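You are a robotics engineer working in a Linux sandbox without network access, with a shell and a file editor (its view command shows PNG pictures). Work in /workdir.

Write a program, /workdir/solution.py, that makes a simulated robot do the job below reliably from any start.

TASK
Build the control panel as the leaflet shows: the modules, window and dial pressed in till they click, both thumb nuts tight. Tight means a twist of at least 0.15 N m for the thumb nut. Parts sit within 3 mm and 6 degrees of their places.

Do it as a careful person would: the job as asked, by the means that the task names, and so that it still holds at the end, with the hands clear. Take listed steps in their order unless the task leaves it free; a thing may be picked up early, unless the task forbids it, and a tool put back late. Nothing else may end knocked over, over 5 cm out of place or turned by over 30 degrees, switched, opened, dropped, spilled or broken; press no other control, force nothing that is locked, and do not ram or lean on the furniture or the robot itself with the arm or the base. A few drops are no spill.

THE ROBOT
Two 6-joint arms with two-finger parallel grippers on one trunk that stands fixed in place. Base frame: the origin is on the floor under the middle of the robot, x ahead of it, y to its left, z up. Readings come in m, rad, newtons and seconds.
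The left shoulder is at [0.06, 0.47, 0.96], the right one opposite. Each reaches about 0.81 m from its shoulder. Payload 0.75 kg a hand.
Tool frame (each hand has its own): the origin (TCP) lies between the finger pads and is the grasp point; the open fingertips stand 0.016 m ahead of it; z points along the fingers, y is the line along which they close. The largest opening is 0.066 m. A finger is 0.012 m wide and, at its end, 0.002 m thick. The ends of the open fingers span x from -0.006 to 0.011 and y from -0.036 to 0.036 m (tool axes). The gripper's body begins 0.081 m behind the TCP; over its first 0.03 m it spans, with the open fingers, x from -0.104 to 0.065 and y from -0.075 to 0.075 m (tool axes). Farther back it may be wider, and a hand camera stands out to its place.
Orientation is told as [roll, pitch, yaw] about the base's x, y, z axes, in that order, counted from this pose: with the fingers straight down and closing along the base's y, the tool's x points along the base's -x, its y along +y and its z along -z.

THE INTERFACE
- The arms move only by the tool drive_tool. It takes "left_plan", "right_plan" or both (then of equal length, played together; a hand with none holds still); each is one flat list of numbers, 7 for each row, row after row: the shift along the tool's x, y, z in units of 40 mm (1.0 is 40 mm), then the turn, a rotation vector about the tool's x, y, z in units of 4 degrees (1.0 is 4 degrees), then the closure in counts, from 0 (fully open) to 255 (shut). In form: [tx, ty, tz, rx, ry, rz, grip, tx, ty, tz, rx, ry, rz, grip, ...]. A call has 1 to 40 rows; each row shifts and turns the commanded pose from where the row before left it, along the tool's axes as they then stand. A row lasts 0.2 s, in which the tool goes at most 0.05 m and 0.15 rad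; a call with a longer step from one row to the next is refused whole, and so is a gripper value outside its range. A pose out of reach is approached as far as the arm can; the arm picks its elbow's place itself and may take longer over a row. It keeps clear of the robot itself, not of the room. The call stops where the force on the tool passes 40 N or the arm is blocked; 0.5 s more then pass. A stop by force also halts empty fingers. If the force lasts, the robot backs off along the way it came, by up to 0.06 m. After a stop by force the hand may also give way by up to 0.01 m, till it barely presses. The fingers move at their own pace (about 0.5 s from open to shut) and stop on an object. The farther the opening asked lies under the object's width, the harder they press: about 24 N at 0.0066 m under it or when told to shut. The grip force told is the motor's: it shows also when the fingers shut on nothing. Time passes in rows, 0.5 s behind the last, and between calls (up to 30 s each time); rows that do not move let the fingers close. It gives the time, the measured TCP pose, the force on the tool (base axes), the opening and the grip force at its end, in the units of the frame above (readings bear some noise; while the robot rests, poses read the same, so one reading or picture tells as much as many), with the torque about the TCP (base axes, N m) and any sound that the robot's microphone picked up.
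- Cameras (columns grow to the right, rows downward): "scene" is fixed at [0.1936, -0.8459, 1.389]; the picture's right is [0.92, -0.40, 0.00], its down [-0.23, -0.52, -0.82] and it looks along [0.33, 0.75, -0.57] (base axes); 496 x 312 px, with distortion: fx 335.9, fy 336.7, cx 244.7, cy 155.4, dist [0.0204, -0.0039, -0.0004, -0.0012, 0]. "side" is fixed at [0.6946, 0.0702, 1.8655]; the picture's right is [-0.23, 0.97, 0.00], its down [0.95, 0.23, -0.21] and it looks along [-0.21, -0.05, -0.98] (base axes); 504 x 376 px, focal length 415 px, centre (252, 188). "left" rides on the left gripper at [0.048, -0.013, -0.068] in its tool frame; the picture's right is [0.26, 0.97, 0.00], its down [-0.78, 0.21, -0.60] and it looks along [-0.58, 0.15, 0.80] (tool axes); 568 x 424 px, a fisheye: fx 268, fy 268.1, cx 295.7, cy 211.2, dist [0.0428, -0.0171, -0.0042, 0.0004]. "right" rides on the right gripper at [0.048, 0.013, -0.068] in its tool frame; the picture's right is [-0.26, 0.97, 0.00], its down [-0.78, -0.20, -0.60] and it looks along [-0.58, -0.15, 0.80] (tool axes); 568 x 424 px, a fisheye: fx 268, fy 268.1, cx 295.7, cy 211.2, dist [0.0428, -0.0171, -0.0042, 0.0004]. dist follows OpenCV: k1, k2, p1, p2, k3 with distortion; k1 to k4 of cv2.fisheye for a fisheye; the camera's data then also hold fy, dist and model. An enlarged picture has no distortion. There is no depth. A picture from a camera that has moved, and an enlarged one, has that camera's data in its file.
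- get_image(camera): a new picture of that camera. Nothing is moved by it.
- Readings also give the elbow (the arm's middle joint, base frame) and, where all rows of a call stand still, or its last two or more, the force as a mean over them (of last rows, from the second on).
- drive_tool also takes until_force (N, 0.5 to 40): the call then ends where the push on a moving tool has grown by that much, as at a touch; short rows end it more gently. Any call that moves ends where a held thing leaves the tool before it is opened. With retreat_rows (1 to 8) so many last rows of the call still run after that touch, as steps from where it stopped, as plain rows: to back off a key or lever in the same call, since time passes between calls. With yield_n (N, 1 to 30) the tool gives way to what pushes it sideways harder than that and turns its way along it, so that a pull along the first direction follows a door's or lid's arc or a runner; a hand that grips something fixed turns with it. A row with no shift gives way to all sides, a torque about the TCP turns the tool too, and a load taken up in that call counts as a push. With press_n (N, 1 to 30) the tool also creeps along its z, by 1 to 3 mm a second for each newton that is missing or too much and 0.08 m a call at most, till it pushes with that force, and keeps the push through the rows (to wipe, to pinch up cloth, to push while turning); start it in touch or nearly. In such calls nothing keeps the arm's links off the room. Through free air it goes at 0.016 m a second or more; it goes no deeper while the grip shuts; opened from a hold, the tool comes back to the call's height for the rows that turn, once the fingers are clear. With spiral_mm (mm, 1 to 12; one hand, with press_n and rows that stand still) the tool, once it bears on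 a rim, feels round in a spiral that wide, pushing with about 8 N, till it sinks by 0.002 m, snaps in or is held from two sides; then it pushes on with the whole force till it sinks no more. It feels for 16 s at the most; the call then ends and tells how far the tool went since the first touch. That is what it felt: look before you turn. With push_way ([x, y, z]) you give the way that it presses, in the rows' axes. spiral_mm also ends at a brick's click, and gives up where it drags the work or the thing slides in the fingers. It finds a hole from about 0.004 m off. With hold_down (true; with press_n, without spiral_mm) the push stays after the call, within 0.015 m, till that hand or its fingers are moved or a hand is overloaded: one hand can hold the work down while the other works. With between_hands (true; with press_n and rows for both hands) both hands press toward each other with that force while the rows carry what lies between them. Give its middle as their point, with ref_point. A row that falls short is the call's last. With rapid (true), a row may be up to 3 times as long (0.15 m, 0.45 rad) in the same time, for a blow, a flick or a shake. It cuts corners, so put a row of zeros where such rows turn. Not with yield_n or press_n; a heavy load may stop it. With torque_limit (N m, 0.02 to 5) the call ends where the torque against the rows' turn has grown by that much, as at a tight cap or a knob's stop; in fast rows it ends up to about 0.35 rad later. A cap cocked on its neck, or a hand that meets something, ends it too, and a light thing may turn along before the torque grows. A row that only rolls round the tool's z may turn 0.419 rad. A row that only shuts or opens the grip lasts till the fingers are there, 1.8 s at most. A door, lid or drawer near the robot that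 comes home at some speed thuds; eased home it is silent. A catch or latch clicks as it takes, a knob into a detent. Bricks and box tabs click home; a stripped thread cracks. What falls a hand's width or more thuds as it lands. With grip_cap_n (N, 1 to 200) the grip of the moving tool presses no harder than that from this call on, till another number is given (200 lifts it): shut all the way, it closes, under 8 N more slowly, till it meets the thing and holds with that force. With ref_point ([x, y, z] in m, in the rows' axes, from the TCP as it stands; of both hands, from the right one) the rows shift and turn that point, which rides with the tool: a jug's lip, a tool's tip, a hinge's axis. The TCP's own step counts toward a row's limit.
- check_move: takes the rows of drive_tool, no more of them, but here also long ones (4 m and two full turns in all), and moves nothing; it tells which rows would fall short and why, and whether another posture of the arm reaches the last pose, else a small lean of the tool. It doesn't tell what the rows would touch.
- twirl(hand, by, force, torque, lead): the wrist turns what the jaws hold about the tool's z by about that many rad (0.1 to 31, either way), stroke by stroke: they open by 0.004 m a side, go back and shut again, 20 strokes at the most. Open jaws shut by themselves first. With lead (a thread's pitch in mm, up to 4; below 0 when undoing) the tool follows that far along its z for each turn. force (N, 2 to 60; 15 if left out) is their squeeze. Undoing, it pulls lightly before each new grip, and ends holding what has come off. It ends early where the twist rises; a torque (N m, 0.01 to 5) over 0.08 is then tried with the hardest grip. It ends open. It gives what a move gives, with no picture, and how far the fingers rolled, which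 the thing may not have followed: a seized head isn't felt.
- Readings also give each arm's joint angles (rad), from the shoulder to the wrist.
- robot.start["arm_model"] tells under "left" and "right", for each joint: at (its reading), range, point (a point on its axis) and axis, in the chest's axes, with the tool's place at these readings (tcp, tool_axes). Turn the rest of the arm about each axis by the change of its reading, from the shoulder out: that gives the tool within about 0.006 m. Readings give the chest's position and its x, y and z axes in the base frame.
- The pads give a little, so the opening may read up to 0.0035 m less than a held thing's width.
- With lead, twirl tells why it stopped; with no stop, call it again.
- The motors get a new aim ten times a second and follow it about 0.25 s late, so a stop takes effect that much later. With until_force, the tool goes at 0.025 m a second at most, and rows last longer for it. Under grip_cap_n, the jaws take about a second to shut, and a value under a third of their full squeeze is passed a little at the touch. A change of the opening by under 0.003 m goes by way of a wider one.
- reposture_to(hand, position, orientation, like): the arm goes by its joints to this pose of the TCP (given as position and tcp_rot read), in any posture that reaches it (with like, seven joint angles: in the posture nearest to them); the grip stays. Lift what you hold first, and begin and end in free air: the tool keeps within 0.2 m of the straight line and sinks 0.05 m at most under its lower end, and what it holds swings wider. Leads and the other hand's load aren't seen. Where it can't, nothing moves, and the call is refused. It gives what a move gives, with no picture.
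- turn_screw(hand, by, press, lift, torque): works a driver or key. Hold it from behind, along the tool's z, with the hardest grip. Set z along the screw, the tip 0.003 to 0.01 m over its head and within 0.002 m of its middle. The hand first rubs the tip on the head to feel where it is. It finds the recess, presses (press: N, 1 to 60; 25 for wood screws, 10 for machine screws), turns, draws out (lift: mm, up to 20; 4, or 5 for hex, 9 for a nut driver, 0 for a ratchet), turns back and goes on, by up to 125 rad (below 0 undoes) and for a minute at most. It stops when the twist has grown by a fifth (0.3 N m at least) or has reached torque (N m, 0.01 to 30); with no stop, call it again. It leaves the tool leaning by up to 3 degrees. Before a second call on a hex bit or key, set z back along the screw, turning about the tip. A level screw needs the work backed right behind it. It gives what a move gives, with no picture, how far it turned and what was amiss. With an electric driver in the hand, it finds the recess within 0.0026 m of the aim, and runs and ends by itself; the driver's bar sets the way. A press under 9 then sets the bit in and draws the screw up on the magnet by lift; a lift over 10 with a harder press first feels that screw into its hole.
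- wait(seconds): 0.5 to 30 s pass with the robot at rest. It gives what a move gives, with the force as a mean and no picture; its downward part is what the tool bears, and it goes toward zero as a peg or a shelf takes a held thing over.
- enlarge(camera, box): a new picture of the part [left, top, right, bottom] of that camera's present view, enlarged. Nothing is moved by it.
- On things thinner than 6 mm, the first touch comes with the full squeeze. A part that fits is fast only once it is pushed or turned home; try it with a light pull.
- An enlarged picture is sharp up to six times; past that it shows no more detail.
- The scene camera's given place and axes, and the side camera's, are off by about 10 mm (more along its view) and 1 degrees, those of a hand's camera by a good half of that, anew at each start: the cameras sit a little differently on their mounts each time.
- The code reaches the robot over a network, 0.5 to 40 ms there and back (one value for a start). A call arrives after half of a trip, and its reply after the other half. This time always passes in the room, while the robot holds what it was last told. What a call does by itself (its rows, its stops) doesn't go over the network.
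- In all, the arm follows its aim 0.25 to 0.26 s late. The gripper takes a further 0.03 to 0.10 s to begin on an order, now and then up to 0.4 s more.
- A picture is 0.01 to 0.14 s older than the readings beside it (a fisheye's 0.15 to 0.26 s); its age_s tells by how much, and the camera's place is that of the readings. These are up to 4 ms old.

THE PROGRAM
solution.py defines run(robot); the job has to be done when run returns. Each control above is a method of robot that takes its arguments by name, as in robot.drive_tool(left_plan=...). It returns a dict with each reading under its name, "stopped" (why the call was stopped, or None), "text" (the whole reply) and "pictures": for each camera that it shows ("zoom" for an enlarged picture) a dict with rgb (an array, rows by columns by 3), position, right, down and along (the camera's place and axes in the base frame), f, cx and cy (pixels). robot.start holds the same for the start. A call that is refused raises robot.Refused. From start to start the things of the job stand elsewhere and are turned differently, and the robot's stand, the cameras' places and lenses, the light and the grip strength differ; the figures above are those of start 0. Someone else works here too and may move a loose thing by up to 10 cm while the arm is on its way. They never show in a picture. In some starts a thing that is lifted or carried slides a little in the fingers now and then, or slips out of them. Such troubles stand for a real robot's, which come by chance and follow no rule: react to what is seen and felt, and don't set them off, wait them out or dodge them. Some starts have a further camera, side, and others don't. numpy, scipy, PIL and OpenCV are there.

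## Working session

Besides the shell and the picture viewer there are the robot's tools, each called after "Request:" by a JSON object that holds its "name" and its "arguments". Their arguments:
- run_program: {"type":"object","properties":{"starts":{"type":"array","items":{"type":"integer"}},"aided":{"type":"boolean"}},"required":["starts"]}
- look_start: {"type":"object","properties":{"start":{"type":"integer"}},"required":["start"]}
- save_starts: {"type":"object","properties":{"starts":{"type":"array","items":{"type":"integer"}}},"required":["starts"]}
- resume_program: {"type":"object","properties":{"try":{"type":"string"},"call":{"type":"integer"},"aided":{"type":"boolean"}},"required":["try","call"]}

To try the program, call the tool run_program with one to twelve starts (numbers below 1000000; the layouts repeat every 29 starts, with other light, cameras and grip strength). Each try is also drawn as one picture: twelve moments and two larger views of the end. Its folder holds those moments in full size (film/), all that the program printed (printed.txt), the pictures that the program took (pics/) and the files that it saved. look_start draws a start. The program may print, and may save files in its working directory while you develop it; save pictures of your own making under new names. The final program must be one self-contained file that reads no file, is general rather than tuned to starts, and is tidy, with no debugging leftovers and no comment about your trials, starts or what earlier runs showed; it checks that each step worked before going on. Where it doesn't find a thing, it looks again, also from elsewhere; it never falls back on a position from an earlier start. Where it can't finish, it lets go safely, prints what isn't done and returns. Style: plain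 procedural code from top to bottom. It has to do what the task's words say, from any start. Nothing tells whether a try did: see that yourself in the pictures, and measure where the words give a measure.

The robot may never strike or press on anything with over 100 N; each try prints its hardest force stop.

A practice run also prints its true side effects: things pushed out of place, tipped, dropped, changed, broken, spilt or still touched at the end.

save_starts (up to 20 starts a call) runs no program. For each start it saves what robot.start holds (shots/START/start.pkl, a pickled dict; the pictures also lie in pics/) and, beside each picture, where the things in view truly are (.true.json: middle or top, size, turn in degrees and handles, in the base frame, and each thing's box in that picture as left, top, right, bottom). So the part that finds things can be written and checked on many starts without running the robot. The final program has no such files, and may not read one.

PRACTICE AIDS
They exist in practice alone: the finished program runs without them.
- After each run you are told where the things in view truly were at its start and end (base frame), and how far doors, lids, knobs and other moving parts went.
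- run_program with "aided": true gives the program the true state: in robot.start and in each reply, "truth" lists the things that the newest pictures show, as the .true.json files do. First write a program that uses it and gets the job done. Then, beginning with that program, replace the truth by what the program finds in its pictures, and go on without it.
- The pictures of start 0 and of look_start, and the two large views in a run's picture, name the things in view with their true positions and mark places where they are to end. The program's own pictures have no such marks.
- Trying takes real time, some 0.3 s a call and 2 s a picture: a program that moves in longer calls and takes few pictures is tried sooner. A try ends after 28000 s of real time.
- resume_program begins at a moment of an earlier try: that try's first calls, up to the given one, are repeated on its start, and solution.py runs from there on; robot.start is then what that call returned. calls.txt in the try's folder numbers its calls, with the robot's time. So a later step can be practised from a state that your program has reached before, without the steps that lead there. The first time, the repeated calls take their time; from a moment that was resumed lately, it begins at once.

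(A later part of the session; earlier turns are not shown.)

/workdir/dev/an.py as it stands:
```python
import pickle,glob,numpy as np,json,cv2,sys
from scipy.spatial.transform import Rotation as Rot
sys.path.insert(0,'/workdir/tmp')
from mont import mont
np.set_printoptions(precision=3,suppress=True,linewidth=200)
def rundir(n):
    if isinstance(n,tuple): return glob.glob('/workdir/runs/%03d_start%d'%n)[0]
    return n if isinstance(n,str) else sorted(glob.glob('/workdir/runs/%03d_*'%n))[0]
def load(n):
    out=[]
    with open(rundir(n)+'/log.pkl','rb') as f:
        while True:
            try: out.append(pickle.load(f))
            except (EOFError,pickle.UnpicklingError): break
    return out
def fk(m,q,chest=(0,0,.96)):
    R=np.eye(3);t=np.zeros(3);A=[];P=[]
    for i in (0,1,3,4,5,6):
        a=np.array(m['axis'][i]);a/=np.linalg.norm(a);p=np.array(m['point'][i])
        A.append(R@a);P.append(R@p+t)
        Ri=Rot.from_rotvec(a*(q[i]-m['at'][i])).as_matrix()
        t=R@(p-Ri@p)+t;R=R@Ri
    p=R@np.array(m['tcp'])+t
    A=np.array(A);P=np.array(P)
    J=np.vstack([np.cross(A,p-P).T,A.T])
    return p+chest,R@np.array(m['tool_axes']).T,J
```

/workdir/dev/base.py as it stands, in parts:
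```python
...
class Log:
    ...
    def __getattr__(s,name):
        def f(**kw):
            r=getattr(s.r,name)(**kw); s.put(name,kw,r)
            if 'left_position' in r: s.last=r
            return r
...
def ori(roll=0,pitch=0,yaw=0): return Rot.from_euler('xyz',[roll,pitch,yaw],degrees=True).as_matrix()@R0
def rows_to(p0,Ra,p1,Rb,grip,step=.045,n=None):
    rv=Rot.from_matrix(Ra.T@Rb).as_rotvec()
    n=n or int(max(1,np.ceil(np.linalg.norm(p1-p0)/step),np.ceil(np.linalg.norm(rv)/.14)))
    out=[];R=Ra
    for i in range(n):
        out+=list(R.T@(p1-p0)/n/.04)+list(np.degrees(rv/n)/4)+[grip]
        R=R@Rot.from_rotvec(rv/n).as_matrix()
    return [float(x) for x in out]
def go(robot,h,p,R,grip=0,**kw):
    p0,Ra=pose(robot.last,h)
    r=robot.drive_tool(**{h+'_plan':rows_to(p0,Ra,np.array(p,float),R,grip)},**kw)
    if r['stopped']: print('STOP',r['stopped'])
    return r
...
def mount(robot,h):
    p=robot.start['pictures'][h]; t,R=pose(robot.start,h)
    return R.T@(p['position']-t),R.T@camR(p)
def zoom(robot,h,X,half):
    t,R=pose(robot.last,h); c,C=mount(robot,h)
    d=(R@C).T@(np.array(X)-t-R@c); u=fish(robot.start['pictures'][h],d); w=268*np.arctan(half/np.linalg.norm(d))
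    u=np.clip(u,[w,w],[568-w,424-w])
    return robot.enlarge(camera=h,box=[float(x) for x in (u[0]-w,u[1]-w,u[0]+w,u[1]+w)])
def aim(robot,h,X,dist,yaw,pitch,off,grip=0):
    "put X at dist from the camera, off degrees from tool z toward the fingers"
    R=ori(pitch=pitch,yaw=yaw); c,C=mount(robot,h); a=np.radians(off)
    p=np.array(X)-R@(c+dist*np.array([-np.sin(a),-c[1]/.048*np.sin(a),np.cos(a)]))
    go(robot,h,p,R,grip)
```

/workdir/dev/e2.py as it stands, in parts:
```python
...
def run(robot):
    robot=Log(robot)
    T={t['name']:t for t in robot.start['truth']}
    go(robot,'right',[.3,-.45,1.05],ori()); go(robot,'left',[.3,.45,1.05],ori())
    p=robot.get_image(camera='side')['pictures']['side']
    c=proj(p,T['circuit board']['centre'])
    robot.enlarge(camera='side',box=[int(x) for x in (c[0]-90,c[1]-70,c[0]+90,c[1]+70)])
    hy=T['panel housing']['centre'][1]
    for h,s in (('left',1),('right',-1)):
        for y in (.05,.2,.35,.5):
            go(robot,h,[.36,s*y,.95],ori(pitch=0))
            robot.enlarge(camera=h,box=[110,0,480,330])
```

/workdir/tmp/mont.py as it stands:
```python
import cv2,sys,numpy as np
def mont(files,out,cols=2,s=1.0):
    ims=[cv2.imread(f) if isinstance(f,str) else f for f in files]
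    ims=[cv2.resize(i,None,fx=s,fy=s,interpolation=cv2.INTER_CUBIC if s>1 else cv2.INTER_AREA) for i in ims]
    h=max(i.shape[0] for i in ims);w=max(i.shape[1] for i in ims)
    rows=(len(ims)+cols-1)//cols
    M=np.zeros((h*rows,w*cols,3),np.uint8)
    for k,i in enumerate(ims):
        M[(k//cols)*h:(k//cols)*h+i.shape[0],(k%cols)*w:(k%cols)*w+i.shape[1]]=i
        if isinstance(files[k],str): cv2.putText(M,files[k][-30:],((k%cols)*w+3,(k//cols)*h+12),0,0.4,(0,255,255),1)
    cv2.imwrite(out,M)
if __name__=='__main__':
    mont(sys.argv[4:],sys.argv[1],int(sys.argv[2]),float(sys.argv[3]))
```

```bash
mkdir -p /workdir/src; cd /workdir/src; cat > 00_head.py <<'E'
"""Builds the control panel of the leaflet with two arms and their hand cameras."""
import cv2
import numpy as np
from scipy import ndimage
from scipy.spatial.transform import Rotation

MM = 0.001
DEG = np.pi / 180
X, Y, Z = np.eye(3)


# ---------------------------------------------------------------- poses

def unit(v):
    return v / (np.linalg.norm(v, axis=-1, keepdims=True) + 1e-12)


def turn(vector):
    return cv2.Rodrigues(np.asarray(vector, float))[0]


def turn_vector(rotation):
    return Rotation.from_matrix(rotation).as_rotvec()


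def frame(rotation=None, place=(0, 0, 0)):
    pose = np.eye(4)
    if rotation is not None:
        pose[:3, :3] = rotation
    pose[:3, 3] = place
    return pose


def inverse(pose):
    return frame(pose[:3, :3].T, -pose[:3, :3].T @ pose[:3, 3])


def carry(pose, points):
    return points @ pose[:3, :3].T + pose[:3, 3]


def nudged(pose, step):
    """The pose shifted by step[:3] and turned about its origin by step[3:], in the outer axes."""
    return frame(turn(step[3:]) @ pose[:3, :3], pose[:3, 3] + step[:3])


def shifted(pose, shift):
    return frame(pose[:3, :3], pose[:3, 3] + shift)


def difference(pose, other):
    """The step that nudges other onto pose."""
    return np.r_[pose[:3, 3] - other[:3, 3], turn_vector(pose[:3, :3] @ other[:3, :3].T)]


def spread(shift, angle):
    """Covariance of a step, from standard deviations in mm and degrees."""
    return np.diag(np.r_[np.ones(3) * shift * MM, np.ones(3) * angle * DEG] ** 2)
E
cat > 10_shapes.py <<'E'


# ---------------------------------------------------------------- shapes

def prism(x, y, width, depth, foot, top, bevel=0.0, holes=(), shade=0, weight=(1.0, 1.0)):
    """An upright box, or a cylinder if depth is None, in mm; foot == top makes it a printed mark.

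    holes are (x, y, width, depth) and go right through. shade is 1 if the top face is brighter
    than what borders on it, -1 if darker. weight tells how well the top and the other edges show.
    """
    def section(x, y, width, depth):
        return np.array([x, y, width / 2, (width if depth is None else depth) / 2]) * MM, depth is None

    return {"section": section(x, y, width, depth), "foot": foot * MM, "top": top * MM, "bevel": bevel * MM,
            "holes": [section(*hole) for hole in holes], "shade": shade, "weight": weight}


def rim(section, pitch):
    """Points round a section, and the outward normals there."""
    (x, y, a, b), is_round = section
    if is_round:
        count = max(12, int(2 * np.pi * a / pitch + 0.3))
        angle = (np.arange(count) + 0.5) * 2 * np.pi / count
        normals = np.c_[np.cos(angle), np.sin(angle), 0 * angle]
        return [x, y, 0] + a * normals, normals
    points, normals = [], []
    for normal, along, out, half in ((X, Y, a, b), (Y, -X, b, a), (-X, -Y, a, b), (-Y, X, b, a)):
        count = max(1, int(2 * half / pitch + 0.3))
        offsets = ((np.arange(count) + 0.5) / count * 2 - 1) * max(half - 0.6 * MM, 0)
        points.append([x, y, 0] + out * normal + offsets[:, None] * along)
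        normals.append(np.tile(normal, (count, 1)))
    return np.vstack(points), np.vstack(normals)


def shape(pitch, *prisms):
    """Samples the edges of the prisms every pitch mm.

    A row of edges holds: point, tangent, the normals of the two faces, bevel, shade, weight.
    A cylinder's flanks are its axis with the radius as bevel and no faces.
    """
    pitch *= MM
    rows = []

    def add(points, tangent, first, second, bevel, shade, weight):
        columns = [np.broadcast_to(v, points.shape) for v in (points, tangent, first, second, [bevel, shade, weight])]
        if weight:
            rows.append(np.hstack(columns))

    for body in prisms:
        foot, top, (top_weight, side_weight) = body["foot"], body["top"], body["weight"]
        for section, sign in [(body["section"], 1)] + [(hole, -1) for hole in body["holes"]]:
            bevel = body["bevel"]
            points, normals = rim(section, pitch)
            normals = sign * normals
            points = points - bevel * normals
            add(points + (top - bevel) * Z, np.cross(Z, normals), normals, Z, bevel, body["shade"], top_weight)
            if top == foot:
                continue
            add(points + (foot + bevel) * Z, np.cross(Z, normals), normals, -Z, bevel, 0, side_weight)
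            count = int((top - foot - 2 * bevel) / pitch + 0.3)
            if sign < 0 or count < 2:
                continue
            (x, y, a, b), is_round = section
            line = [x, y, foot + bevel] + ((np.arange(count) + 0.5) / count * (top - foot - 2 * bevel))[:, None] * Z
            for i in (-1, 1):
                if is_round:
                    add(line, i * Z, 0, 0, a, 0, side_weight)
                else:
                    for j in (-1, 1):
                        add(line + [i * (a - bevel), j * (b - bevel), 0], Z, i * X, j * Y, bevel, 0, side_weight)
    solids = [body for body in prisms if body["top"] > body["foot"]]
    low = np.min([[*(s["section"][0][:2] - s["section"][0][2:]), s["foot"]] for s in solids], axis=0)
    high = np.max([[*(s["section"][0][:2] + s["section"][0][2:]), s["top"]] for s in solids], axis=0)
    corners = np.array([[x, y, z] for x in (low[0], high[0]) for y in (low[1], high[1]) for z in (low[2], high[2])])
    return {"edges": np.vstack(rows), "solids": solids, "low": low, "high": high, "corners": corners}


def crossing(section, starts, ways):
    """Where the rays starts + t * ways enter and leave a section."""
    (x, y, a, b), is_round = section
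    p, d = starts[:, :2] - [x, y], ways[:, :2] + 1e-12
    if is_round:
        dd = (d * d).sum(1)
        middle = -(p * d).sum(1) / dd
        half = np.sqrt(np.maximum(middle ** 2 - ((p * p).sum(1) - a * a) / dd, 0))
        return middle - half, middle + half
    middle, half = -p / d, [a, b] / np.abs(d)
    return (middle - half).max(1), (middle + half).min(1)


def hidden(model, points, eye):
    """Which points the model hides from the eye, all in the model's frame."""
    ways = unit(eye - points)
    rise = ways[:, 2] + 1e-12
    result = np.zeros(len(points), bool)
    for body in model["solids"]:
        low, high = (body["foot"] - points[:, 2]) / rise, (body["top"] - points[:, 2]) / rise
        enter, leave = crossing(body["section"], points, ways)
        enter = np.maximum(np.maximum(enter, np.minimum(low, high)), 0.3 * MM + 1.5 * body["bevel"])
        leave = np.minimum(leave, np.maximum(low, high))
        hit = np.flatnonzero(leave > enter + 0.05 * MM)
        for hole in body["holes"]:
            first, last = crossing(hole, points[hit], ways[hit])
            hit = hit[(first > enter[hit] + 0.05 * MM) | (last < leave[hit] - 0.05 * MM)]
        result[hit] = True
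    return result


def edge_points(edges, eye):
    """Where the edges show from the eye, allowing for their bevels, and which of them face it."""
    points, tangents, first, second = edges[:, 0:3], edges[:, 3:6], edges[:, 6:9], edges[:, 9:12]
    sight = unit(eye - points)
    a, b = (first * sight).sum(1), (second * sight).sum(1)
    across = unit(np.cross(tangents, sight))
    across[(across * (first + second)).sum(1) < 0] *= -1
    crease = (a > 0) & (b > 0)
    across[crease] = unit(first + second)[crease]
    flank = ~first.any(1)
    facing = flank | ((np.maximum(a, b) > 0.08) & ~(crease & (np.minimum(a, b) < 0.02)))
    return points + edges[:, 12:13] * across, facing & (np.abs((tangents * sight).sum(1)) < 0.985)
E
cat > 30_vision.py <<'E'


# ---------------------------------------------------------------- fitting shapes to pictures

def project(view, points):
    """Pixels of points that are given in the camera's frame."""
    return points[..., :2] / np.maximum(points[..., 2:], 1e-3) * view["f"] + view["centre"]


def sample(image, pixels):
    pixels = pixels.astype(np.float32)
    return cv2.remap(image, pixels[..., 0], pixels[..., 1], cv2.INTER_LINEAR, borderMode=cv2.BORDER_REPLICATE)


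def in_sight(view, pixels):
    """Which pixels lie in the picture and not on the hand's own fingers."""
    height, width = view["free"].shape
    column, row = np.round(pixels).astype(int).T
    inside = (column > 2) & (column < width - 3) & (row > 2) & (row < height - 3)
    return inside & view["free"][np.clip(row, 0, height - 1), np.clip(column, 0, width - 1)]


def outline(view, model, pose, others=(), limit=600, clip=True):
    """The model's visible edge points, their normals in the picture, their shades and weights."""
    to_camera = inverse(view["pose"]) @ pose
    eye = inverse(to_camera)[:3, 3]
    edges = model["edges"]
    points, keep = edge_points(edges, eye)
    seen = carry(to_camera, points)
    keep &= seen[:, 2] > 0.02
    if clip:
        keep &= in_sight(view, project(view, seen))
    index = np.flatnonzero(keep)
    if len(index) > limit:
        index = index[np.linspace(0, len(index) - 1, limit).astype(int)]
    index = index[~hidden(model, points[index], eye)]
    for other_model, other_pose in others:
        over = inverse(other_pose) @ pose
        index = index[~hidden(other_model, carry(over, points[index]), carry(over, eye))]
    edges, seen = edges[index], seen[index]
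    pixels = project(view, seen)
    along = unit(project(view, seen + 1e-4 * edges[:, 3:6] @ to_camera[:3, :3].T) - pixels)
    outward = project(view, seen + 1e-4 * edges[:, 6:9] @ to_camera[:3, :3].T) - pixels
    normals = along[:, ::-1] * [1, -1]
    normals[(normals * outward).sum(1) < 0] *= -1
    return {"index": index, "points": points[index], "pixels": pixels, "normals": normals,
            "shade": edges[:, 13], "weight": edges[:, 14]}


def edge_candidates(view, line, reach):
    """The edges in the picture along each normal: their offsets in pixels and strengths from 0 to 1."""
    steps = np.arange(-reach - 2, reach + 3)
    normals = line["normals"]
    spots = line["pixels"][:, None] + steps[:, None] * normals[:, None]
    aside = 1.6 * normals[:, None, ::-1] * [1, -1]
    profile = sum(sample(view["smooth"], spots + k * aside) for k in (-1, 0, 1)) / 3
    slope = (profile[:, 2:] - profile[:, :-2]) / 2
    size = np.sqrt((slope ** 2).mean(2))
    size[slope.sum(2) * line["shade"][:, None] > 0] *= 0.1
    before, here, after = size[:, :-2], size[:, 1:-1], size[:, 2:]
    floor = view["noise"] + 0.012 * profile[:, 2:-2].mean(2)
    peak = (here > before) & (here >= after) & (here > floor)
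    offsets = steps[2:-2] + np.clip(0.5 * (after - before) / (2 * here - before - after + 1e-6), -0.5, 0.5)
    strength = np.where(peak, (here - floor) / (here + 1.5 * floor), 0)
    best = np.argsort(-strength, axis=1)[:, :6]
    return np.take_along_axis(offsets, best, 1), np.take_along_axis(strength, best, 1)


def edge_motion(view, line, pose):
    """How far the pose has moved the outline along its normals, and the derivative by a step."""
    arms = line["points"] @ pose[:3, :3].T
    seen = carry(inverse(view["pose"]), arms + pose[:3, 3])
    normals = line["normals"]
    moved = ((project(view, seen) - line["pixels"]) * normals).sum(1)
    slope = np.c_[normals, -(normals * seen[:, :2]).sum(1) / seen[:, 2]] * (view["f"] / seen[:, 2:])
    slope = slope @ view["pose"][:3, :3].T
    return moved, np.c_[slope, np.cross(arms, slope)]


def fit(view, model, pose, prior, doubt, others=(), reach=12):
    """Draws the model from pose onto the edges of the picture, held by the prior pose and its doubt.

    Gives the pose, the information that the picture adds, the share of the outline
    that lies on an edge, and how many points of the outline were in sight.
    """
    stiffness = np.linalg.inv(doubt)
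    result = {"pose": pose, "information": np.zeros((6, 6)), "share": 0.0, "count": 0}
    for reach, widths in ((reach, np.geomspace(reach / 2, 1.6, 8)), (5, (2.0, 1.5, 1.2, 1.0, 1.0))):
        line = outline(view, model, pose, others)
        if len(line["index"]) < 12:
            return result
        offsets, strength = edge_candidates(view, line, int(reach))
        thinning = min(1.0, 60 / len(offsets))
        for width in widths:
            moved, slope = edge_motion(view, line, pose)
            misses = offsets - moved[:, None]
            votes = strength * np.exp(-0.5 * (misses / width) ** 2)
            total = votes.sum(1)
            miss = (votes * misses).sum(1) / (total + 1e-9)
            weights = line["weight"] * total / (total + 0.15) * thinning / (0.6 * width) ** 2
            information = slope.T @ (slope * weights[:, None])
            pull = slope.T @ (weights * miss)
            step = np.linalg.solve(information + stiffness, pull + stiffness @ difference(prior, pose))
            pose = nudged(pose, step)
    found = (np.minimum(3 * strength, 1) * np.exp(-0.5 * (misses / 1.5) ** 2)).max(1)
    return {"pose": pose, "information": information, "pull": pull - information @ step,
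            "share": float(np.average(found, weights=line["weight"])), "count": len(found)}


def direction_map(view, shrink):
    """The direction of the edge at each pixel as a doubled angle, weighted by its clearness."""
    if shrink not in view["maps"]:
        image = cv2.resize(view["smooth"], None, fx=1 / shrink, fy=1 / shrink, interpolation=cv2.INTER_AREA)
        dx, dy = (cv2.Sobel(image, cv2.CV_32F, *order, scale=1 / 8) for order in ((1, 0), (0, 1)))
        xx, yy, xy = (dx * dx).mean(2), (dy * dy).mean(2), (dx * dy).mean(2)
        floor = (view["noise"] + 0.03 * image.mean(2)) ** 2
        free = cv2.resize(view["free"].astype(np.float32), image.shape[1::-1], interpolation=cv2.INTER_AREA)
        doubled = np.dstack([xx - yy, 2 * xy]) * (free / (xx + yy + floor))[..., None]
        view["maps"][shrink] = cv2.GaussianBlur(doubled, (0, 0), 0.7).astype(np.float32)
    return view["maps"][shrink]


def slide(view, model, pose, radius, shrink, others=()):
    """Slides the model's outline up to radius pixels over the picture; gives the best score and pose."""
    line = outline(view, model, pose, others, limit=260)
    if len(line["index"]) < 12:
        return -1.0, pose
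    span = int(np.ceil(radius / shrink))
    padded = np.pad(direction_map(view, shrink), ((span + 1,) * 2, (span + 1,) * 2, (0, 0)))
    nx, ny = line["normals"].T
    wanted = (np.c_[nx * nx - ny * ny, 2 * nx * ny] * line["weight"][:, None]).astype(np.float32)
    column, row = (np.round((line["pixels"] + 0.5) / shrink - 0.5).astype(int) + 1).T
    windows = np.lib.stride_tricks.sliding_window_view(padded, (2 * span + 1,) * 2, axis=(0, 1))
    scores = np.tensordot(wanted, windows[row, column], 2) / line["weight"].sum()
    steps = np.arange(-span, span + 1)
    scores -= 0.04 * (steps[:, None] ** 2 + steps ** 2) / span ** 2
    i, j = np.unravel_index(np.argmax(scores), scores.shape)
    middle = line["pixels"].mean(0) - view["centre"]
    rays = unit(np.array([[*middle, view["f"]], [*(middle + shrink * steps[[j, i]]), view["f"]]]))
    depth = carry(inverse(view["pose"]) @ pose, line["points"]).mean(0)
    return float(scores[i, j]), shifted(pose, view["pose"][:3, :3] @ (rays[1] - rays[0]) * np.linalg.norm(depth))


def make_view(picture, pose):
    """Prepares an enlarged picture, taken by a camera at pose, for fitting."""
    image = picture["rgb"].astype(np.float32)
    smooth = cv2.GaussianBlur(image, (0, 0), 0.8)
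    noise = 1.5 * float(np.median(np.abs(smooth[::4, 2:] - smooth[::4, :-2])))
    return {"smooth": smooth, "noise": max(noise, 0.3), "f": picture["f"], "pose": pose, "maps": {},
            "centre": np.array([picture["cx"], picture["cy"]]) - 0.5, "free": np.ones(image.shape[:2], bool)}
E
cd ../dev; cat >> an.py <<'E'
def lib(pattern='[0-9]*'):
    g={}
    for f in sorted(glob.glob('/workdir/src/%s.py'%pattern)): exec(compile(open(f).read(),f,'exec'),g)
    return g
def pic(run,name):
    if isinstance(name,int): name='%03d_zoom'%name
    b=rundir(run)+'/pics/'+name
    p=json.load(open(b+'.json')); p['rgb']=cv2.imread(b+'.png')[...,::-1].copy()
    for k in ('position','right','down','along'): p[k]=np.array(p[k])
    T=np.eye(4); U,_,V=np.linalg.svd(np.array([p['right'],p['down'],p['along']]).T); T[:3,:3]=U@V; T[:3,3]=p['position']; p['T']=T
    return p
def truth(run):
    T={}
    for t in load(run)[0][2]['truth']: T.setdefault(t['name'],[]).append(t)
    return T
def tpose(t):
    P=np.eye(4); P[:3,:3]=Rot.from_euler('z',t['yaw'],degrees=True).as_matrix(); P[:3,3]=[*t['centre'][:2],t['foot_top_z'][0]]; return P
def draw(G,view,items,gamma=.7,txt=None):
    im=(255*(np.clip(view['smooth'],0,255)/255)**gamma).astype(np.uint8)[...,::-1].copy()
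    im[~view['free']]=im[~view['free']]//2+np.uint8([50,0,0])
    for k,(m,P) in enumerate(items):
        for u in G['outline'](view,m,P,[it for j,it in enumerate(items) if j!=k],limit=1500)['pixels']:
            cv2.circle(im,tuple(int(x) for x in np.round(u*16)),10,[(255,0,255),(0,255,255),(0,0,255),(255,255,0)][k%4],-1,cv2.LINE_AA,4)
    if txt: cv2.putText(im,txt,(4,20),0,.7,(0,255,255),2)
    return im
E
cat > cad.py <<'E'
from an import *
G=lib(); globals().update({k:v for k,v in G.items() if k[0]!='_'})
def cadfit(build,par,views,poses,sig=1.5,iters=5,fixed=()):
    keys=[k for k in par if k not in fixed]; p0=dict(par); par=dict(par)
    for it in range(iters):
        m=build(**par); ms=[build(**{**par,k:par[k]+1e-4}) for k in keys]
        n=len(keys); H=np.eye(n)/sig**2; b=np.array([p0[k]-par[k] for k in keys])/sig**2; sh=[]
        for i,v in enumerate(views):
            r=fit(v,m,poses[i],poses[i],spread(10,4),reach=8); poses[i]=P=r['pose']; sh.append(r['share'])
            line=outline(v,m,P,limit=3000); off,st=edge_candidates(v,line,7)
            wd=max(1.2,3.5-it*.7)
            votes=st*np.exp(-.5*(off/wd)**2); tot=votes.sum(1); miss=(votes*off).sum(1)/(tot+1e-9); w=line['weight']*tot/(tot+.15)*.3
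            _,J=edge_motion(v,line,P); eye=(inverse(P)@v['pose'])[:3,3]
            A=np.array([((edge_points(q['edges'][line['index']],eye)[0]-line['points'])@P[:3,:3].T*J[:,:3]).sum(1)/1e-4 for q in ms]).T
            A[np.abs(A)>100]=0
            S=np.linalg.inv(J.T@(J*w[:,None])+np.linalg.inv(spread(10,4))); B=A.T@(J*w[:,None])
            H+=A.T@(A*w[:,None])-B@S@B.T; b+=A.T@(w*miss)-B@S@(J.T@(w*miss))
        d=np.linalg.solve(H,b)
        for k,x in zip(keys,d): par[k]+=x
    sd=np.sqrt(np.diag(np.linalg.inv(H)))
    print(', '.join('%s=%.2f(%.2f)'%(k,par[k],s) for k,s in zip(keys,sd))); print(np.round(sh,2))
    return par
def init(run,names,m,P,rad=70,shrink=4):
    views=[];poses=[]
    for n in names:
        p=pic(run,n); v=make_view(p,p['T'])
        best=None
        for a in (-3,0,3):
          for dz in (-.008,0,.008):
            Q=v['pose']@frame(turn(Z*a*DEG),Z*dz)@inverse(v['pose'])@P
            s,Q=slide(v,m,Q,rad,shrink); r=fit(v,m,Q,Q,spread(10,4),reach=16); r=fit(v,m,r['pose'],Q,spread(10,4))
            if best is None or r['share']>best['share']: best=r
        views.append(v); poses.append(best['pose'])
    return views,poses
E
cat > c1.py <<'E'
from cad import *
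def board(t,hx,hd,bx0,bp,by,gx,rx,ry,bo,bi,bh,zx,zy,zo,zi,zh,px,py,po,dx,dy,sx,lx,ly,wo,wi,ph,dh,sh,lh,tx,ty,tw,td,c1x,c1y,c2x,c2y,cd,ch):
    ring=lambda x,y,o,i,h: prism(x,y,o,None,t,h,0,[(x,y,i,None)],1,(1,.3))
    fr=lambda x,y,a,b,h: prism(x,y,a+wo,b+wo,t,h,0,[(x,y,a+wi,b+wi)],1,(1,.3))
    return shape(2,prism(0,0,296,92,0,t,0,[(-hx,0,hd,None),(hx,0,hd,None)],0,(1,0)),
      *[ring(bx0+bp*k,by,bo,bi,bh) for k in range(4)],ring(gx,by,bo,bi,bh),ring(rx,ry,bo,bi,bh),ring(zx,zy,zo,zi,zh),
      fr(px,py,18,12,ph),fr(dx,dy,80,30,dh),fr(sx,0,28,28,sh),fr(lx,ly,20,15,lh),fr(lx,-ly,20,15,lh),
      prism(tx,ty,tw,td,t,19,.6),prism(c1x,c1y,cd,None,t,ch,.5),prism(c2x,c2y,cd,None,t,ch,.5))
par=dict(t=2,hx=138,hd=12.5,bx0=-24,bp=28,by=-25,gx=94,rx=100,ry=21,bo=20,bi=15.5,bh=11,zx=-55,zy=-29,zo=19,zi=15.5,zh=7,px=124,py=-28,po=0,dx=32,dy=20,sx=-85,lx=-122,ly=27,wo=5,wi=1.5,ph=7,dh=7,sh=7,lh=7,tx=-34,ty=18,tw=24,td=24,c1x=128,c1y=35,c2x=-57,c2y=37,cd=8,ch=12)
views,poses=init(7,[30,33,35,37,39,42,44,46,95,97],board(**par),tpose(truth(7)['circuit board'][0]))
par=cadfit(board,par,views,poses,iters=8)
mont([draw(G,v,[(board(**par),P)]) for v,P in zip(views,poses)][1::2]+[draw(G,views[8],[(board(**par),poses[8])])],'../tmp/a.png',3,1)
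P=tpose(truth(7)['circuit board'][0])
for v,Q in zip(views,poses): print(difference(P@inverse(Q)@v['pose'],v['pose'])/np.repeat([MM,DEG],3))
E
time python3 c1.py
```

```text
t=2.03(0.08), hx=138.07(0.08), hd=13.08(0.11), bx0=-24.02(0.10), bp=27.98(0.03), by=-25.06(0.04), gx=93.94(0.09), rx=100.03(0.09), ry=22.03(0.08), bo=19.77(0.04), bi=14.84(0.04), bh=11.88(0.09), zx=-54.01(0.09), zy=-29.03(0.06), zo=19.39(0.09), zi=14.69(0.10), zh=5.88(0.13), px=124.03(0.08), py=-28.12(0.08), po=-0.00(1.50), dx=32.05(0.08), dy=20.05(0.05), sx=-85.01(0.07), lx=-122.04(0.06), ly=27.07(0.04), wo=5.37(0.03), wi=0.80(0.04), ph=6.76(0.17), dh=6.68(0.09), sh=6.69(0.09), lh=6.64(0.10), tx=-34.85(0.08), ty=17.95(0.06), tw=25.83(0.08), td=24.09(0.09), c1x=128.12(0.11), c1y=34.05(0.16), c2x=-57.98(0.10), c2y=37.13(0.11), cd=7.74(0.10), ch=12.21(0.15)
[0.86 0.79 0.82 0.73 0.84 0.73 0.94 0.92 0.74 0.82]
[  6.611 -11.013  -8.122  -0.086  -0.762   5.652]
[ 7.668  0.459  3.561 -0.858 -1.194  3.923]
[ -6.811 -11.357  -7.637   1.174  -3.2     4.524]
[ 5.452  0.858  1.962 -0.275 -1.473  4.095]
[ 1.197 -1.554  3.708  2.208 -3.069  4.559]
[ 6.809 -3.777 -2.25  -1.799 -0.376  3.601]
[ -6.66   -3.784 -11.66    0.805  -2.326   5.777]
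[-3.61  -3.39  -0.008  0.752 -1.622  4.591]
[-7.538  3.754  7.2   -3.657 -1.346  1.062]
[  9.283 -12.559  19.135  -2.182   1.419   1.886]
real	0m6.546s
user	0m11.749s
sys	0m0.116s
```

View /workdir/tmp/a.png

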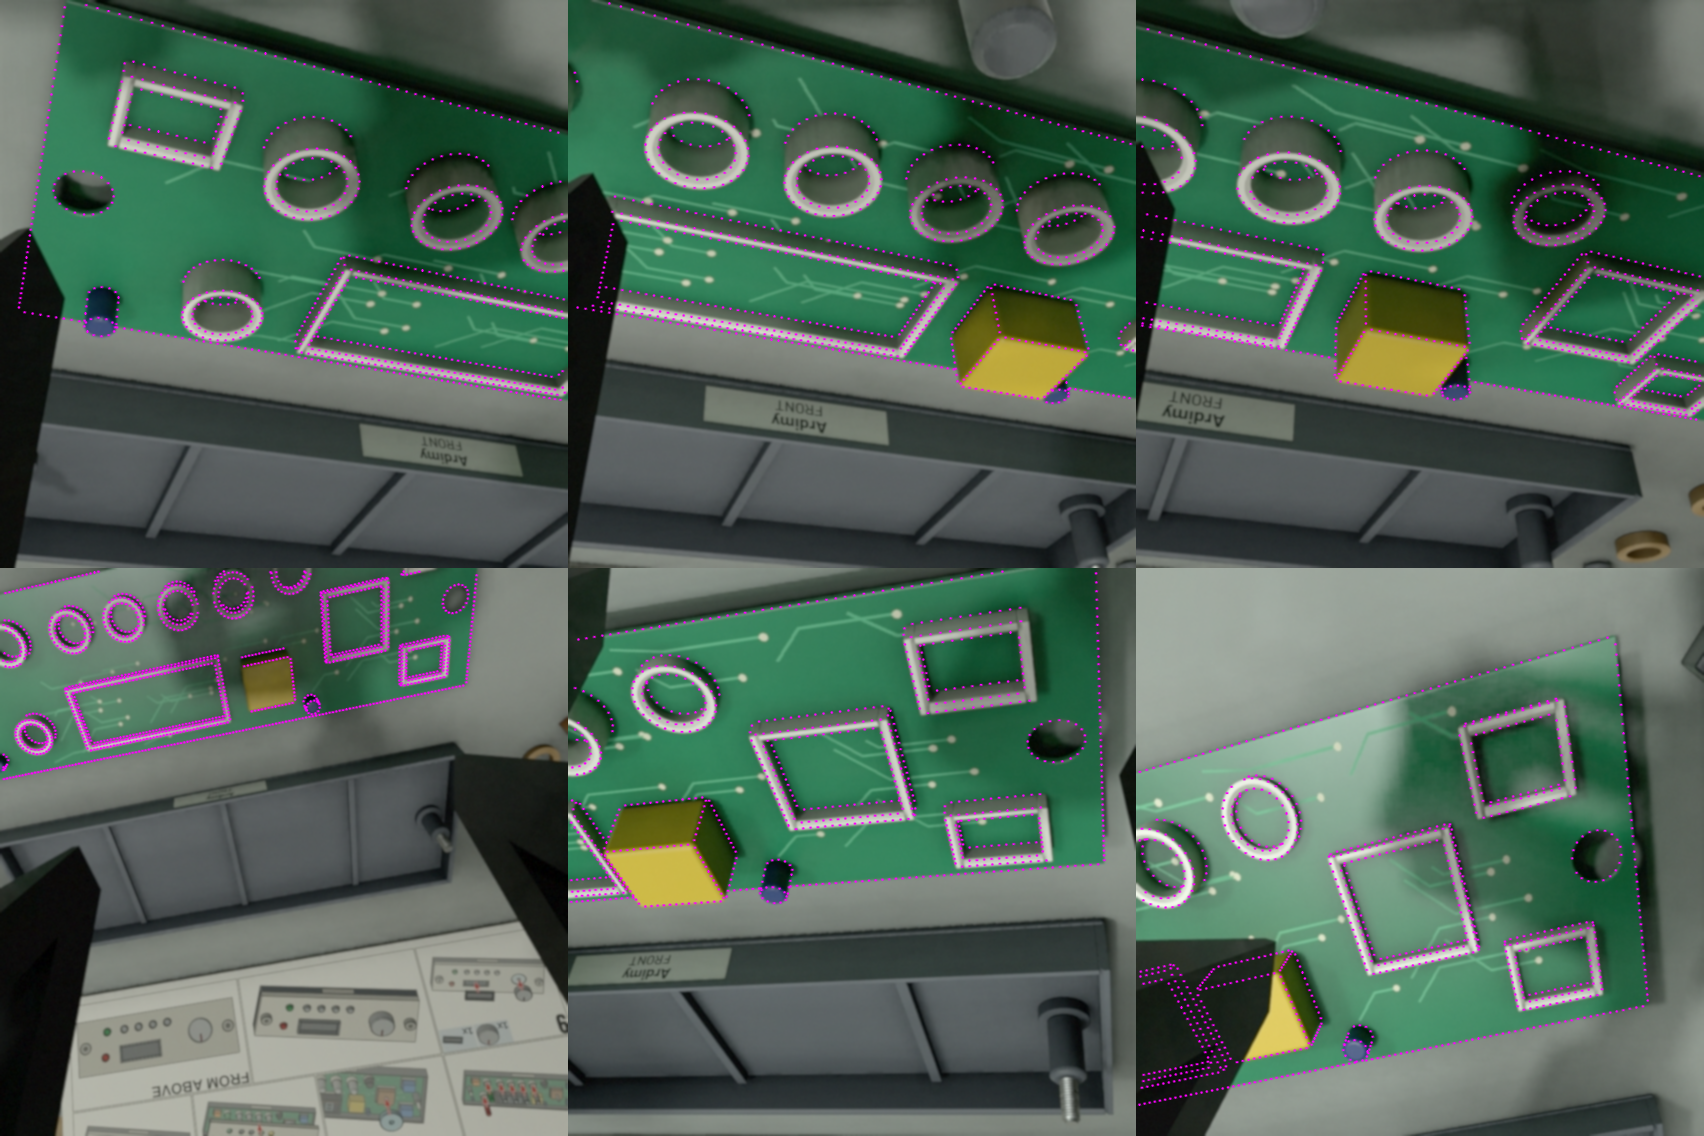

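```bash
cd /workdir
python3 - <<'E'
import cv2,numpy as np
H=cv2.getPerspectiveTransform(np.float32([(1126,826),(1262,856),(1141,1272),(998,1236)]),np.float32([(-153,-51),(-153,51),(153,51),(153,-51)]))
print(cv2.perspectiveTransform(np.float32([(865,990),(842,1108),(835,1193),(911,1234)])[None],H)[0]/1e3+[.529,-.285])
E
python3 - <<'E'
s=open('dev/base.py').read()
s=s.replace("def go(robot,h,p,R,grip=0,**kw):","def go(robot,h,p,R,grip=0,still=2,**kw):").replace("rows_to(p0,Ra,np.array(p,float),R,grip)}","rows_to(p0,Ra,np.array(p,float),R,grip)+[0,0,0,0,0,0,grip]*still}")
open('dev/base.py','w').write(s)
E
cat > dev/e4.py <<'E'
def run(robot):
    robot=Log(robot)
    T={t['name']:t for t in robot.start['truth']}
    B=np.array(T['circuit board']['centre'])
    rng=np.random.default_rng(1)
    go(robot,'left',[.35,.4,1.0],ori())
    if abs(B[0]-.428)<.0005:
        h='right'
        for X,half in (([.505,-.465,.755],.07),([.59,-.458,.755],.035),([.655,-.445,.76],.05)):
            for yaw,pitch,off,d in ((0,-10,12,.17),(-20,-25,35,.18),(50,-20,35,.18)):
                aim(robot,h,X,d,yaw,pitch,off); zoom(robot,h,X,half)
    for h,s in (('right',-1),('left',1)):
        c,C=mount(robot,h); n=0
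        go(robot,h,[.4,s*.25,1.0],ori())
        while n<26:
            R=ori(roll=rng.uniform(-12,12),pitch=rng.uniform(-30,10),yaw=-s*rng.uniform(-60,150))
            p=np.array([rng.uniform(.3,.52),s*rng.uniform(-.03,.25),rng.uniform(.83,.95)])
            w=p-.2*R[:,2]-[.06,s*.47,.96]
            X=B+[0,s*.07,0]; d=(R@C).T@(X-p-R@c); d/=np.linalg.norm(d)
            if np.linalg.norm(w)>.58 or not (abs(d[0])<.3 and -.5<d[1]<0 and d[2]>0): continue
            n+=1; go(robot,h,p,R); robot.enlarge(camera=h,box=[140,0,450,290])
        go(robot,h,[.42,s*.08,.86],ori(pitch=-10,yaw=-s*30))
        for k in range(16):
            v=np.r_[rng.normal(size=3)*.004/.04,rng.normal(size=3)*.2]
            robot.drive_tool(**{h+'_plan':[float(x) for x in v]+[0]*8}); robot.enlarge(camera=h,box=[140,0,450,290])
        go(robot,h,[.42,s*.2,.9],ori(pitch=-10))
        for g in (0,100,180,235):
            robot.drive_tool(**{h+'_plan':[0,0,0,0,0,0,g]*4}); robot.enlarge(camera=h,box=[140,70,450,380])
        go(robot,h,[.35,s*.4,1.0],ori())
E
cat dev/base.py dev/e4.py > solution.py
```

```text
[[ 0.53736541 -0.48217847]
 [ 0.62265794 -0.47017619]
 [ 0.68070234 -0.45527514]
 [ 0.69502851 -0.3947248 ]]
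```

Request:
{"name": "run_program", "arguments": {"starts": [0,7,10], "aided": true}}

```text
start 0: the program ran to its end; ended at 223 s after 211 calls; force stops 0; side effects: none; picture: runs/008_start0/film.png
truly, at the start (base frame, m): panel housing middle [0.563, -0.037, 0.771], turned -90.0 degrees; circuit board middle [0.428, -0.032, 0.767], turned -90.0 degrees; grey push button middle [0.626, 0.17, 0.764], turned -28.0 degrees; grey push button middle [0.544, 0.382, 0.764], turned 131.0 degrees; grey push button middle [0.455, 0.277, 0.764], turned 24.0 degrees; grey push button middle [0.357, -0.049, 0.764], turned 39.0 degrees; green push button middle [0.662, 0.247, 0.764], turned -108.0 degrees; red push button middle [0.516, 0.326, 0.764], turned -27.0 degrees; light ring middle [0.507, 0.437, 0.745], turned -107.0 degrees; fascia middle [0.529, -0.285, 0.764], turned 0.0 degrees; display module middle [0.373, 0.17, 0.758], turned -44.0 degrees; selector switch middle [0.516, 0.201, 0.767], turned -139.0 degrees; relay middle [0.59, 0.329, 0.757], turned -56.0 degrees; relay middle [0.645, 0.345, 0.757], turned 70.0 degrees; coding plug middle [0.554, 0.434, 0.749], turned -11.0 degrees; buzzer middle [0.41, 0.406, 0.756], turned 9.0 degrees
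truly, at the end (base frame, m): panel housing middle [0.563, -0.037, 0.771], turned -90.0 degrees; circuit board middle [0.428, -0.032, 0.767], turned -90.0 degrees; grey push button middle [0.626, 0.17, 0.764], turned -28.0 degrees; grey push button middle [0.544, 0.382, 0.764], turned 131.0 degrees; grey push button middle [0.455, 0.277, 0.764], turned 24.0 degrees; grey push button middle [0.357, -0.049, 0.764], turned 39.0 degrees; green push button middle [0.662, 0.247, 0.764], turned -108.0 degrees; red push button middle [0.516, 0.326, 0.764], turned -27.0 degrees; light ring middle [0.507, 0.437, 0.745], turned -107.0 degrees; fascia middle [0.529, -0.285, 0.764], turned 0.0 degrees; display module middle [0.373, 0.17, 0.758], turned -44.0 degrees; selector switch middle [0.516, 0.201, 0.767], turned -139.0 degrees; relay middle [0.59, 0.329, 0.757], turned -56.0 degrees; relay middle [0.645, 0.345, 0.757], turned 70.0 degrees; coding plug middle [0.554, 0.434, 0.749], turned -11.0 degrees; buzzer middle [0.41, 0.406, 0.756], turned 9.0 degrees

start 7: the program ran to its end; ended at 213 s after 193 calls; force stops 0; side effects: none; picture: runs/008_start7/film.png
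truly, at the start (base frame, m): panel housing middle [0.541, -0.021, 0.771], turned -88.0 degrees; circuit board middle [0.406, -0.021, 0.767], turned -88.0 degrees; grey push button middle [0.627, 0.084, 0.764], turned -5.0 degrees; grey push button middle [0.501, 0.161, 0.764], turned -111.0 degrees; grey push button middle [0.542, 0.251, 0.764], turned -116.0 degrees; grey push button middle [0.353, 0.199, 0.764], turned -160.0 degrees; green push button middle [0.392, 0.15, 0.764], turned -98.0 degrees; red push button middle [0.483, 0.42, 0.764], turned -137.0 degrees; light ring middle [0.334, 0.294, 0.754], turned 94.0 degrees; fascia middle [0.514, -0.27, 0.764], turned 2.0 degrees; display module middle [0.442, 0.438, 0.756], turned 87.0 degrees; selector switch middle [0.627, 0.267, 0.767], turned -172.0 degrees; relay middle [0.376, 0.349, 0.757], turned 83.0 degrees; relay middle [0.453, 0.182, 0.757], turned 21.0 degrees; coding plug middle [0.629, 0.053, 0.757], turned 134.0 degrees; buzzer middle [0.56, 0.346, 0.756], turned -14.0 degrees
truly, at the end (base frame, m): panel housing middle [0.541, -0.021, 0.771], turned -88.0 degrees; circuit board middle [0.406, -0.021, 0.767], turned -88.0 degrees; grey push button middle [0.627, 0.084, 0.764], turned -5.0 degrees; grey push button middle [0.501, 0.161, 0.764], turned -111.0 degrees; grey push button middle [0.542, 0.251, 0.764], turned -116.0 degrees; grey push button middle [0.353, 0.199, 0.764], turned -160.0 degrees; green push button middle [0.392, 0.15, 0.764], turned -98.0 degrees; red push button middle [0.483, 0.42, 0.764], turned -137.0 degrees; light ring middle [0.334, 0.294, 0.754], turned 94.0 degrees; fascia middle [0.514, -0.27, 0.764], turned 2.0 degrees; display module middle [0.442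, 0.438, 0.756], turned 87.0 degrees; selector switch middle [0.627, 0.267, 0.767], turned -172.0 degrees; relay middle [0.376, 0.349, 0.757], turned 83.0 degrees; relay middle [0.453, 0.182, 0.757], turned 21.0 degrees; coding plug middle [0.629, 0.053, 0.757], turned 134.0 degrees; buzzer middle [0.56, 0.346, 0.756], turned -14.0 degrees

start 10: the program ran to its end; ended at 208 s after 193 calls; force stops 0; side effects: none; picture: runs/008_start10/film.png
truly, at the start (base frame, m): panel housing middle [0.557, -0.035, 0.771], turned -90.0 degrees; circuit board middle [0.422, -0.03, 0.767], turned -90.0 degrees; grey push button middle [0.47, 0.32, 0.764], turned 127.0 degrees; grey push button middle [0.638, 0.109, 0.764], turned -119.0 degrees; grey push button middle [0.666, 0.276, 0.764], turned 16.0 degrees; grey push button middle [0.348, 0.286, 0.764], turned 142.0 degrees; green push button middle [0.466, 0.367, 0.764], turned 11.0 degrees; red push button middle [0.524, 0.33, 0.764], turned 89.0 degrees; light ring middle [0.472, 0.428, 0.75], turned 174.0 degrees; fascia middle [0.522, -0.283, 0.764], turned 0.0 degrees; display module middle [0.403, 0.176, 0.758], turned 119.0 degrees; selector switch middle [0.627, 0.34, 0.767], turned 8.0 degrees; relay middle [0.559, 0.4, 0.757], turned -167.0 degrees; relay middle [0.651, 0.204, 0.757], turned 58.0 degrees; coding plug middle [0.366, 0.345, 0.757], turned 77.0 degrees; buzzer middle [0.415, 0.429, 0.747], turned 0.0 degrees
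truly, at the end (base frame, m): panel housing middle [0.557, -0.035, 0.771], turned -90.0 degrees; circuit board middle [0.422, -0.03, 0.767], turned -90.0 degrees; grey push button middle [0.47, 0.32, 0.764], turned 127.0 degrees; grey push button middle [0.638, 0.109, 0.764], turned -119.0 degrees; grey push button middle [0.666, 0.276, 0.764], turned 16.0 degrees; grey push button middle [0.348, 0.286, 0.764], turned 142.0 degrees; green push button middle [0.466, 0.367, 0.764], turned 11.0 degrees; red push button middle [0.524, 0.33, 0.764], turned 89.0 degrees; light ring middle [0.472, 0.428, 0.75], turned 174.0 degrees; fascia middle [0.522, -0.283, 0.764], turned 0.0 degrees; display module middle [0.403, 0.176, 0.758], turned 119.0 degrees; selector switch middle [0.627, 0.34, 0.767], turned 8.0 degrees; relay middle [0.559, 0.4, 0.757], turned -167.0 degrees; relay middle [0.651, 0.204, 0.757], turned 58.0 degrees; coding plug middle [0.366, 0.345, 0.757], turned 77.0 degrees; buzzer middle [0.415, 0.429, 0.747], turned 0.0 degrees
```

```bash
cd /workdir/src; cat > 20_parts.py <<'E'


# ---------------------------------------------------------------- the kit
# A part's x runs along the panel to the right, its y to the back, its z up from its foot.

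BUTTON_SPOTS = [(-24, -25), (4, -25), (32, -25), (60, -25), (94, -25), (100, 22)]
POST_SPOTS = [(-138, 0), (138, 0)]


def socket(x, y, width, depth, top):
    outer = (width + 5.7, None) if depth is None else (width + 5.35, depth + 5.35)
    inner = (width + 0.8, None if depth is None else depth + 0.8)
    return prism(x, y, *outer, 2, top, holes=[(x, y, *inner)], shade=1, weight=(1, 0.3))


BOARD = shape(
    2,
    prism(0, 0, 296, 92, 0, 2, holes=[(x, y, 13, None) for x, y in POST_SPOTS], weight=(1, 0)),
    *[socket(x, y, 14, None, 11.9) for x, y in BUTTON_SPOTS],
    socket(-54, -29, 14, None, 5.9), socket(124, -28, 18, 12, 6.7), socket(32, 20, 80, 30, 6.7),
    socket(-85, 0, 28, 28, 6.7), socket(-122, 27, 20, 15, 6.7), socket(-122, -27, 20, 15, 6.7),
    prism(-35, 18, 26, 24, 2, 19, 0.6), prism(128, 34, 8, None, 2, 12, 0.6), prism(-58, 37, 8, None, 2, 12, 0.6))
E
cd ../dev; cat >> an.py <<'E'
def zooms(run):
    "list of (picture name, kw, last reading, log index)"
    L=load(run); names=sorted(glob.glob(rundir(run)+'/pics/*zoom.png'),key=lambda f:int(f.split('/')[-1].split('_')[0])); out=[]
    for i,(name,kw,r,t) in enumerate(L):
        if 'left_position' in r: last=r
        if name=='enlarge' and len(out)<len(names): out.append((names[len(out)].split('/')[-1][:-4],kw,last,i))
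    return out
E
cat > c2.py <<'E'
import os; os.environ['OPENBLAS_NUM_THREADS']='1'
from cad import *
from multiprocessing import Pool
def job(run):
    P=tpose(truth(run)['circuit board'][0]); out=[]
    for name,kw,r,i in zooms(run):
        if kw['box']!=[140,0,450,290]: continue
        p=pic(run,name); v=make_view(p,p['T']); v['free']=ndimage.minimum_filter(v['smooth'].max(2),7)>14
        c=[]
        for a in (-5,-2.5,0,2.5,5):
          for dz in (-.008,0,.008):
            c.append(slide(v,BOARD,v['pose']@frame(turn(Z*a*DEG),Z*dz)@inverse(v['pose'])@P,70,3))
        c.sort(key=lambda x:-x[0]); best=None
        for s,Q in c[:3]:
            f=fit(v,BOARD,Q,Q,spread(20,8),reach=14); f=fit(v,BOARD,f['pose'],f['pose'],spread(20,8))
            if best is None or f['share']>best['share']: best=f
        Q=best['pose']
        out.append(dict(h=kw['camera'],read=p['T'],true=P@inverse(Q)@v['pose'],share=best['share'],count=best['count'],r=r,info=best['information'],Q=Q,i=i,name=name))
    return out
runs=[(8,0),(8,7),(8,10)]
with Pool(2) as p: D=dict(zip(runs,p.map(job,runs)))
pickle.dump(D,open('cal.pkl','wb'))
np.set_printoptions(formatter={'float':lambda x:'%5.1f'%x})
for run in runs: print([int(d['share']*100) for d in D[run]])
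for d in D[runs[0]][12:42]: print(d['h'][0],difference(d['true'],d['read'])/np.repeat([MM,DEG],3))
E
time python3 c2.py
```

```text
[81, 87, 86, 89, 89, 90, 88, 89, 90, 90, 88, 77, 87, 88, 84, 87, 80, 85, 88, 81, 85, 90, 82, 87, 86, 91, 84, 85, 87, 88, 86, 87, 83, 83, 84, 85, 84, 80, 80, 85, 80, 82, 87, 82, 87, 90, 89, 83, 89, 89, 82, 89, 83, 78, 89, 88, 88, 86, 77, 83, 83, 79, 84, 89, 79, 92, 73, 84, 82, 82, 77, 80, 81, 80, 82, 79, 82, 83, 81, 79, 81, 80, 77, 79]
[91, 92, 91, 90, 91, 93, 92, 92, 86, 91, 94, 91, 91, 74, 91, 91, 87, 91, 92, 94, 92, 84, 82, 95, 93, 93, 75, 75, 79, 76, 79, 74, 78, 77, 82, 79, 76, 76, 78, 80, 80, 81, 94, 90, 92, 90, 92, 84, 90, 92, 85, 84, 91, 94, 86, 86, 89, 91, 91, 90, 93, 89, 86, 81, 93, 85, 91, 89, 82, 88, 87, 84, 85, 85, 84, 86, 85, 85, 83, 82, 81, 84, 83, 81]
[65, 88, 92, 93, 92, 92, 89, 89, 93, 92, 92, 69, 89, 82, 79, 73, 90, 82, 83, 91, 78, 64, 93, 66, 88, 66, 74, 75, 75, 74, 74, 76, 73, 77, 76, 78, 81, 82, 85, 89, 91, 92, 94, 92, 94, 81, 91, 83, 83, 92, 80, 92, 92, 88, 93, 93, 82, 94, 76, 92, 88, 85, 88, 90, 91, 93, 80, 92, 81, 80, 79, 86, 85, 82, 81, 83, 78, 82, 81, 80, 82, 81, 84, 82]
r [  6.6   2.0   1.0  -0.1  -4.2   3.1]
r [  3.9   0.4  -1.3   0.2  -2.1   4.6]
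r [ -0.7  -4.1  -0.6  -0.3  -1.1   4.7]
r [  4.9   5.4  -1.3   1.7  -3.6   3.1]
r [  3.0   8.7   0.8   1.4  -3.2   3.5]
r [ -5.7  -3.1  -3.8  -0.2  -2.0   4.7]
r [  5.7   3.9  -0.2   0.5  -3.5   3.8]
r [  0.6  -3.0  -3.7   0.8  -2.5   4.2]
r [  2.8  -0.3  -0.2  -0.3  -2.1   4.6]
r [  5.9   3.1  -4.0   1.7  -1.2   4.4]
r [  4.0  -1.4  -0.7  -0.6  -3.6   3.8]
r [  2.2  10.1  -2.7   1.2  -0.7   4.8]
r [  3.0  -0.3  -0.7   0.1  -1.8   4.6]
r [ -1.8  -3.0  -0.3  -0.6  -1.1   4.7]
r [  1.0  -3.2  -1.7   0.0  -2.0   4.5]
r [  1.0  -3.0  -1.6  -0.0  -2.0   4.6]
r [  0.6  -3.1  -1.6  -0.1  -1.9   4.6]
r [  0.6  -3.1  -1.8  -0.2  -2.1   4.6]
r [  0.8  -2.9  -1.4  -0.1  -2.0   4.5]
r [  1.1  -2.6  -1.3  -0.4  -2.1   4.4]
r [  1.4  -3.0  -1.0  -0.6  -2.3   4.5]
r [  1.2  -3.5  -1.3  -0.5  -2.3   4.4]
r [  0.9  -3.1  -1.8  -0.4  -2.3   4.4]
r [  0.7  -3.0  -1.6  -0.5  -2.3   4.4]
r [  0.8  -2.9  -1.7  -0.4  -2.4   4.4]
r [  1.3  -3.0  -1.8  -0.3  -2.4   4.4]
r [  1.1  -3.0  -2.0  -0.3  -2.6   4.4]
r [  1.1  -2.9  -1.9  -0.3  -2.5   4.4]
r [  1.2  -2.6  -1.8  -0.2  -2.5   4.4]
r [  1.1  -2.7  -2.0  -0.2  -2.6   4.4]
real	0m28.263s
user	0m40.146s
sys	0m0.573s
```

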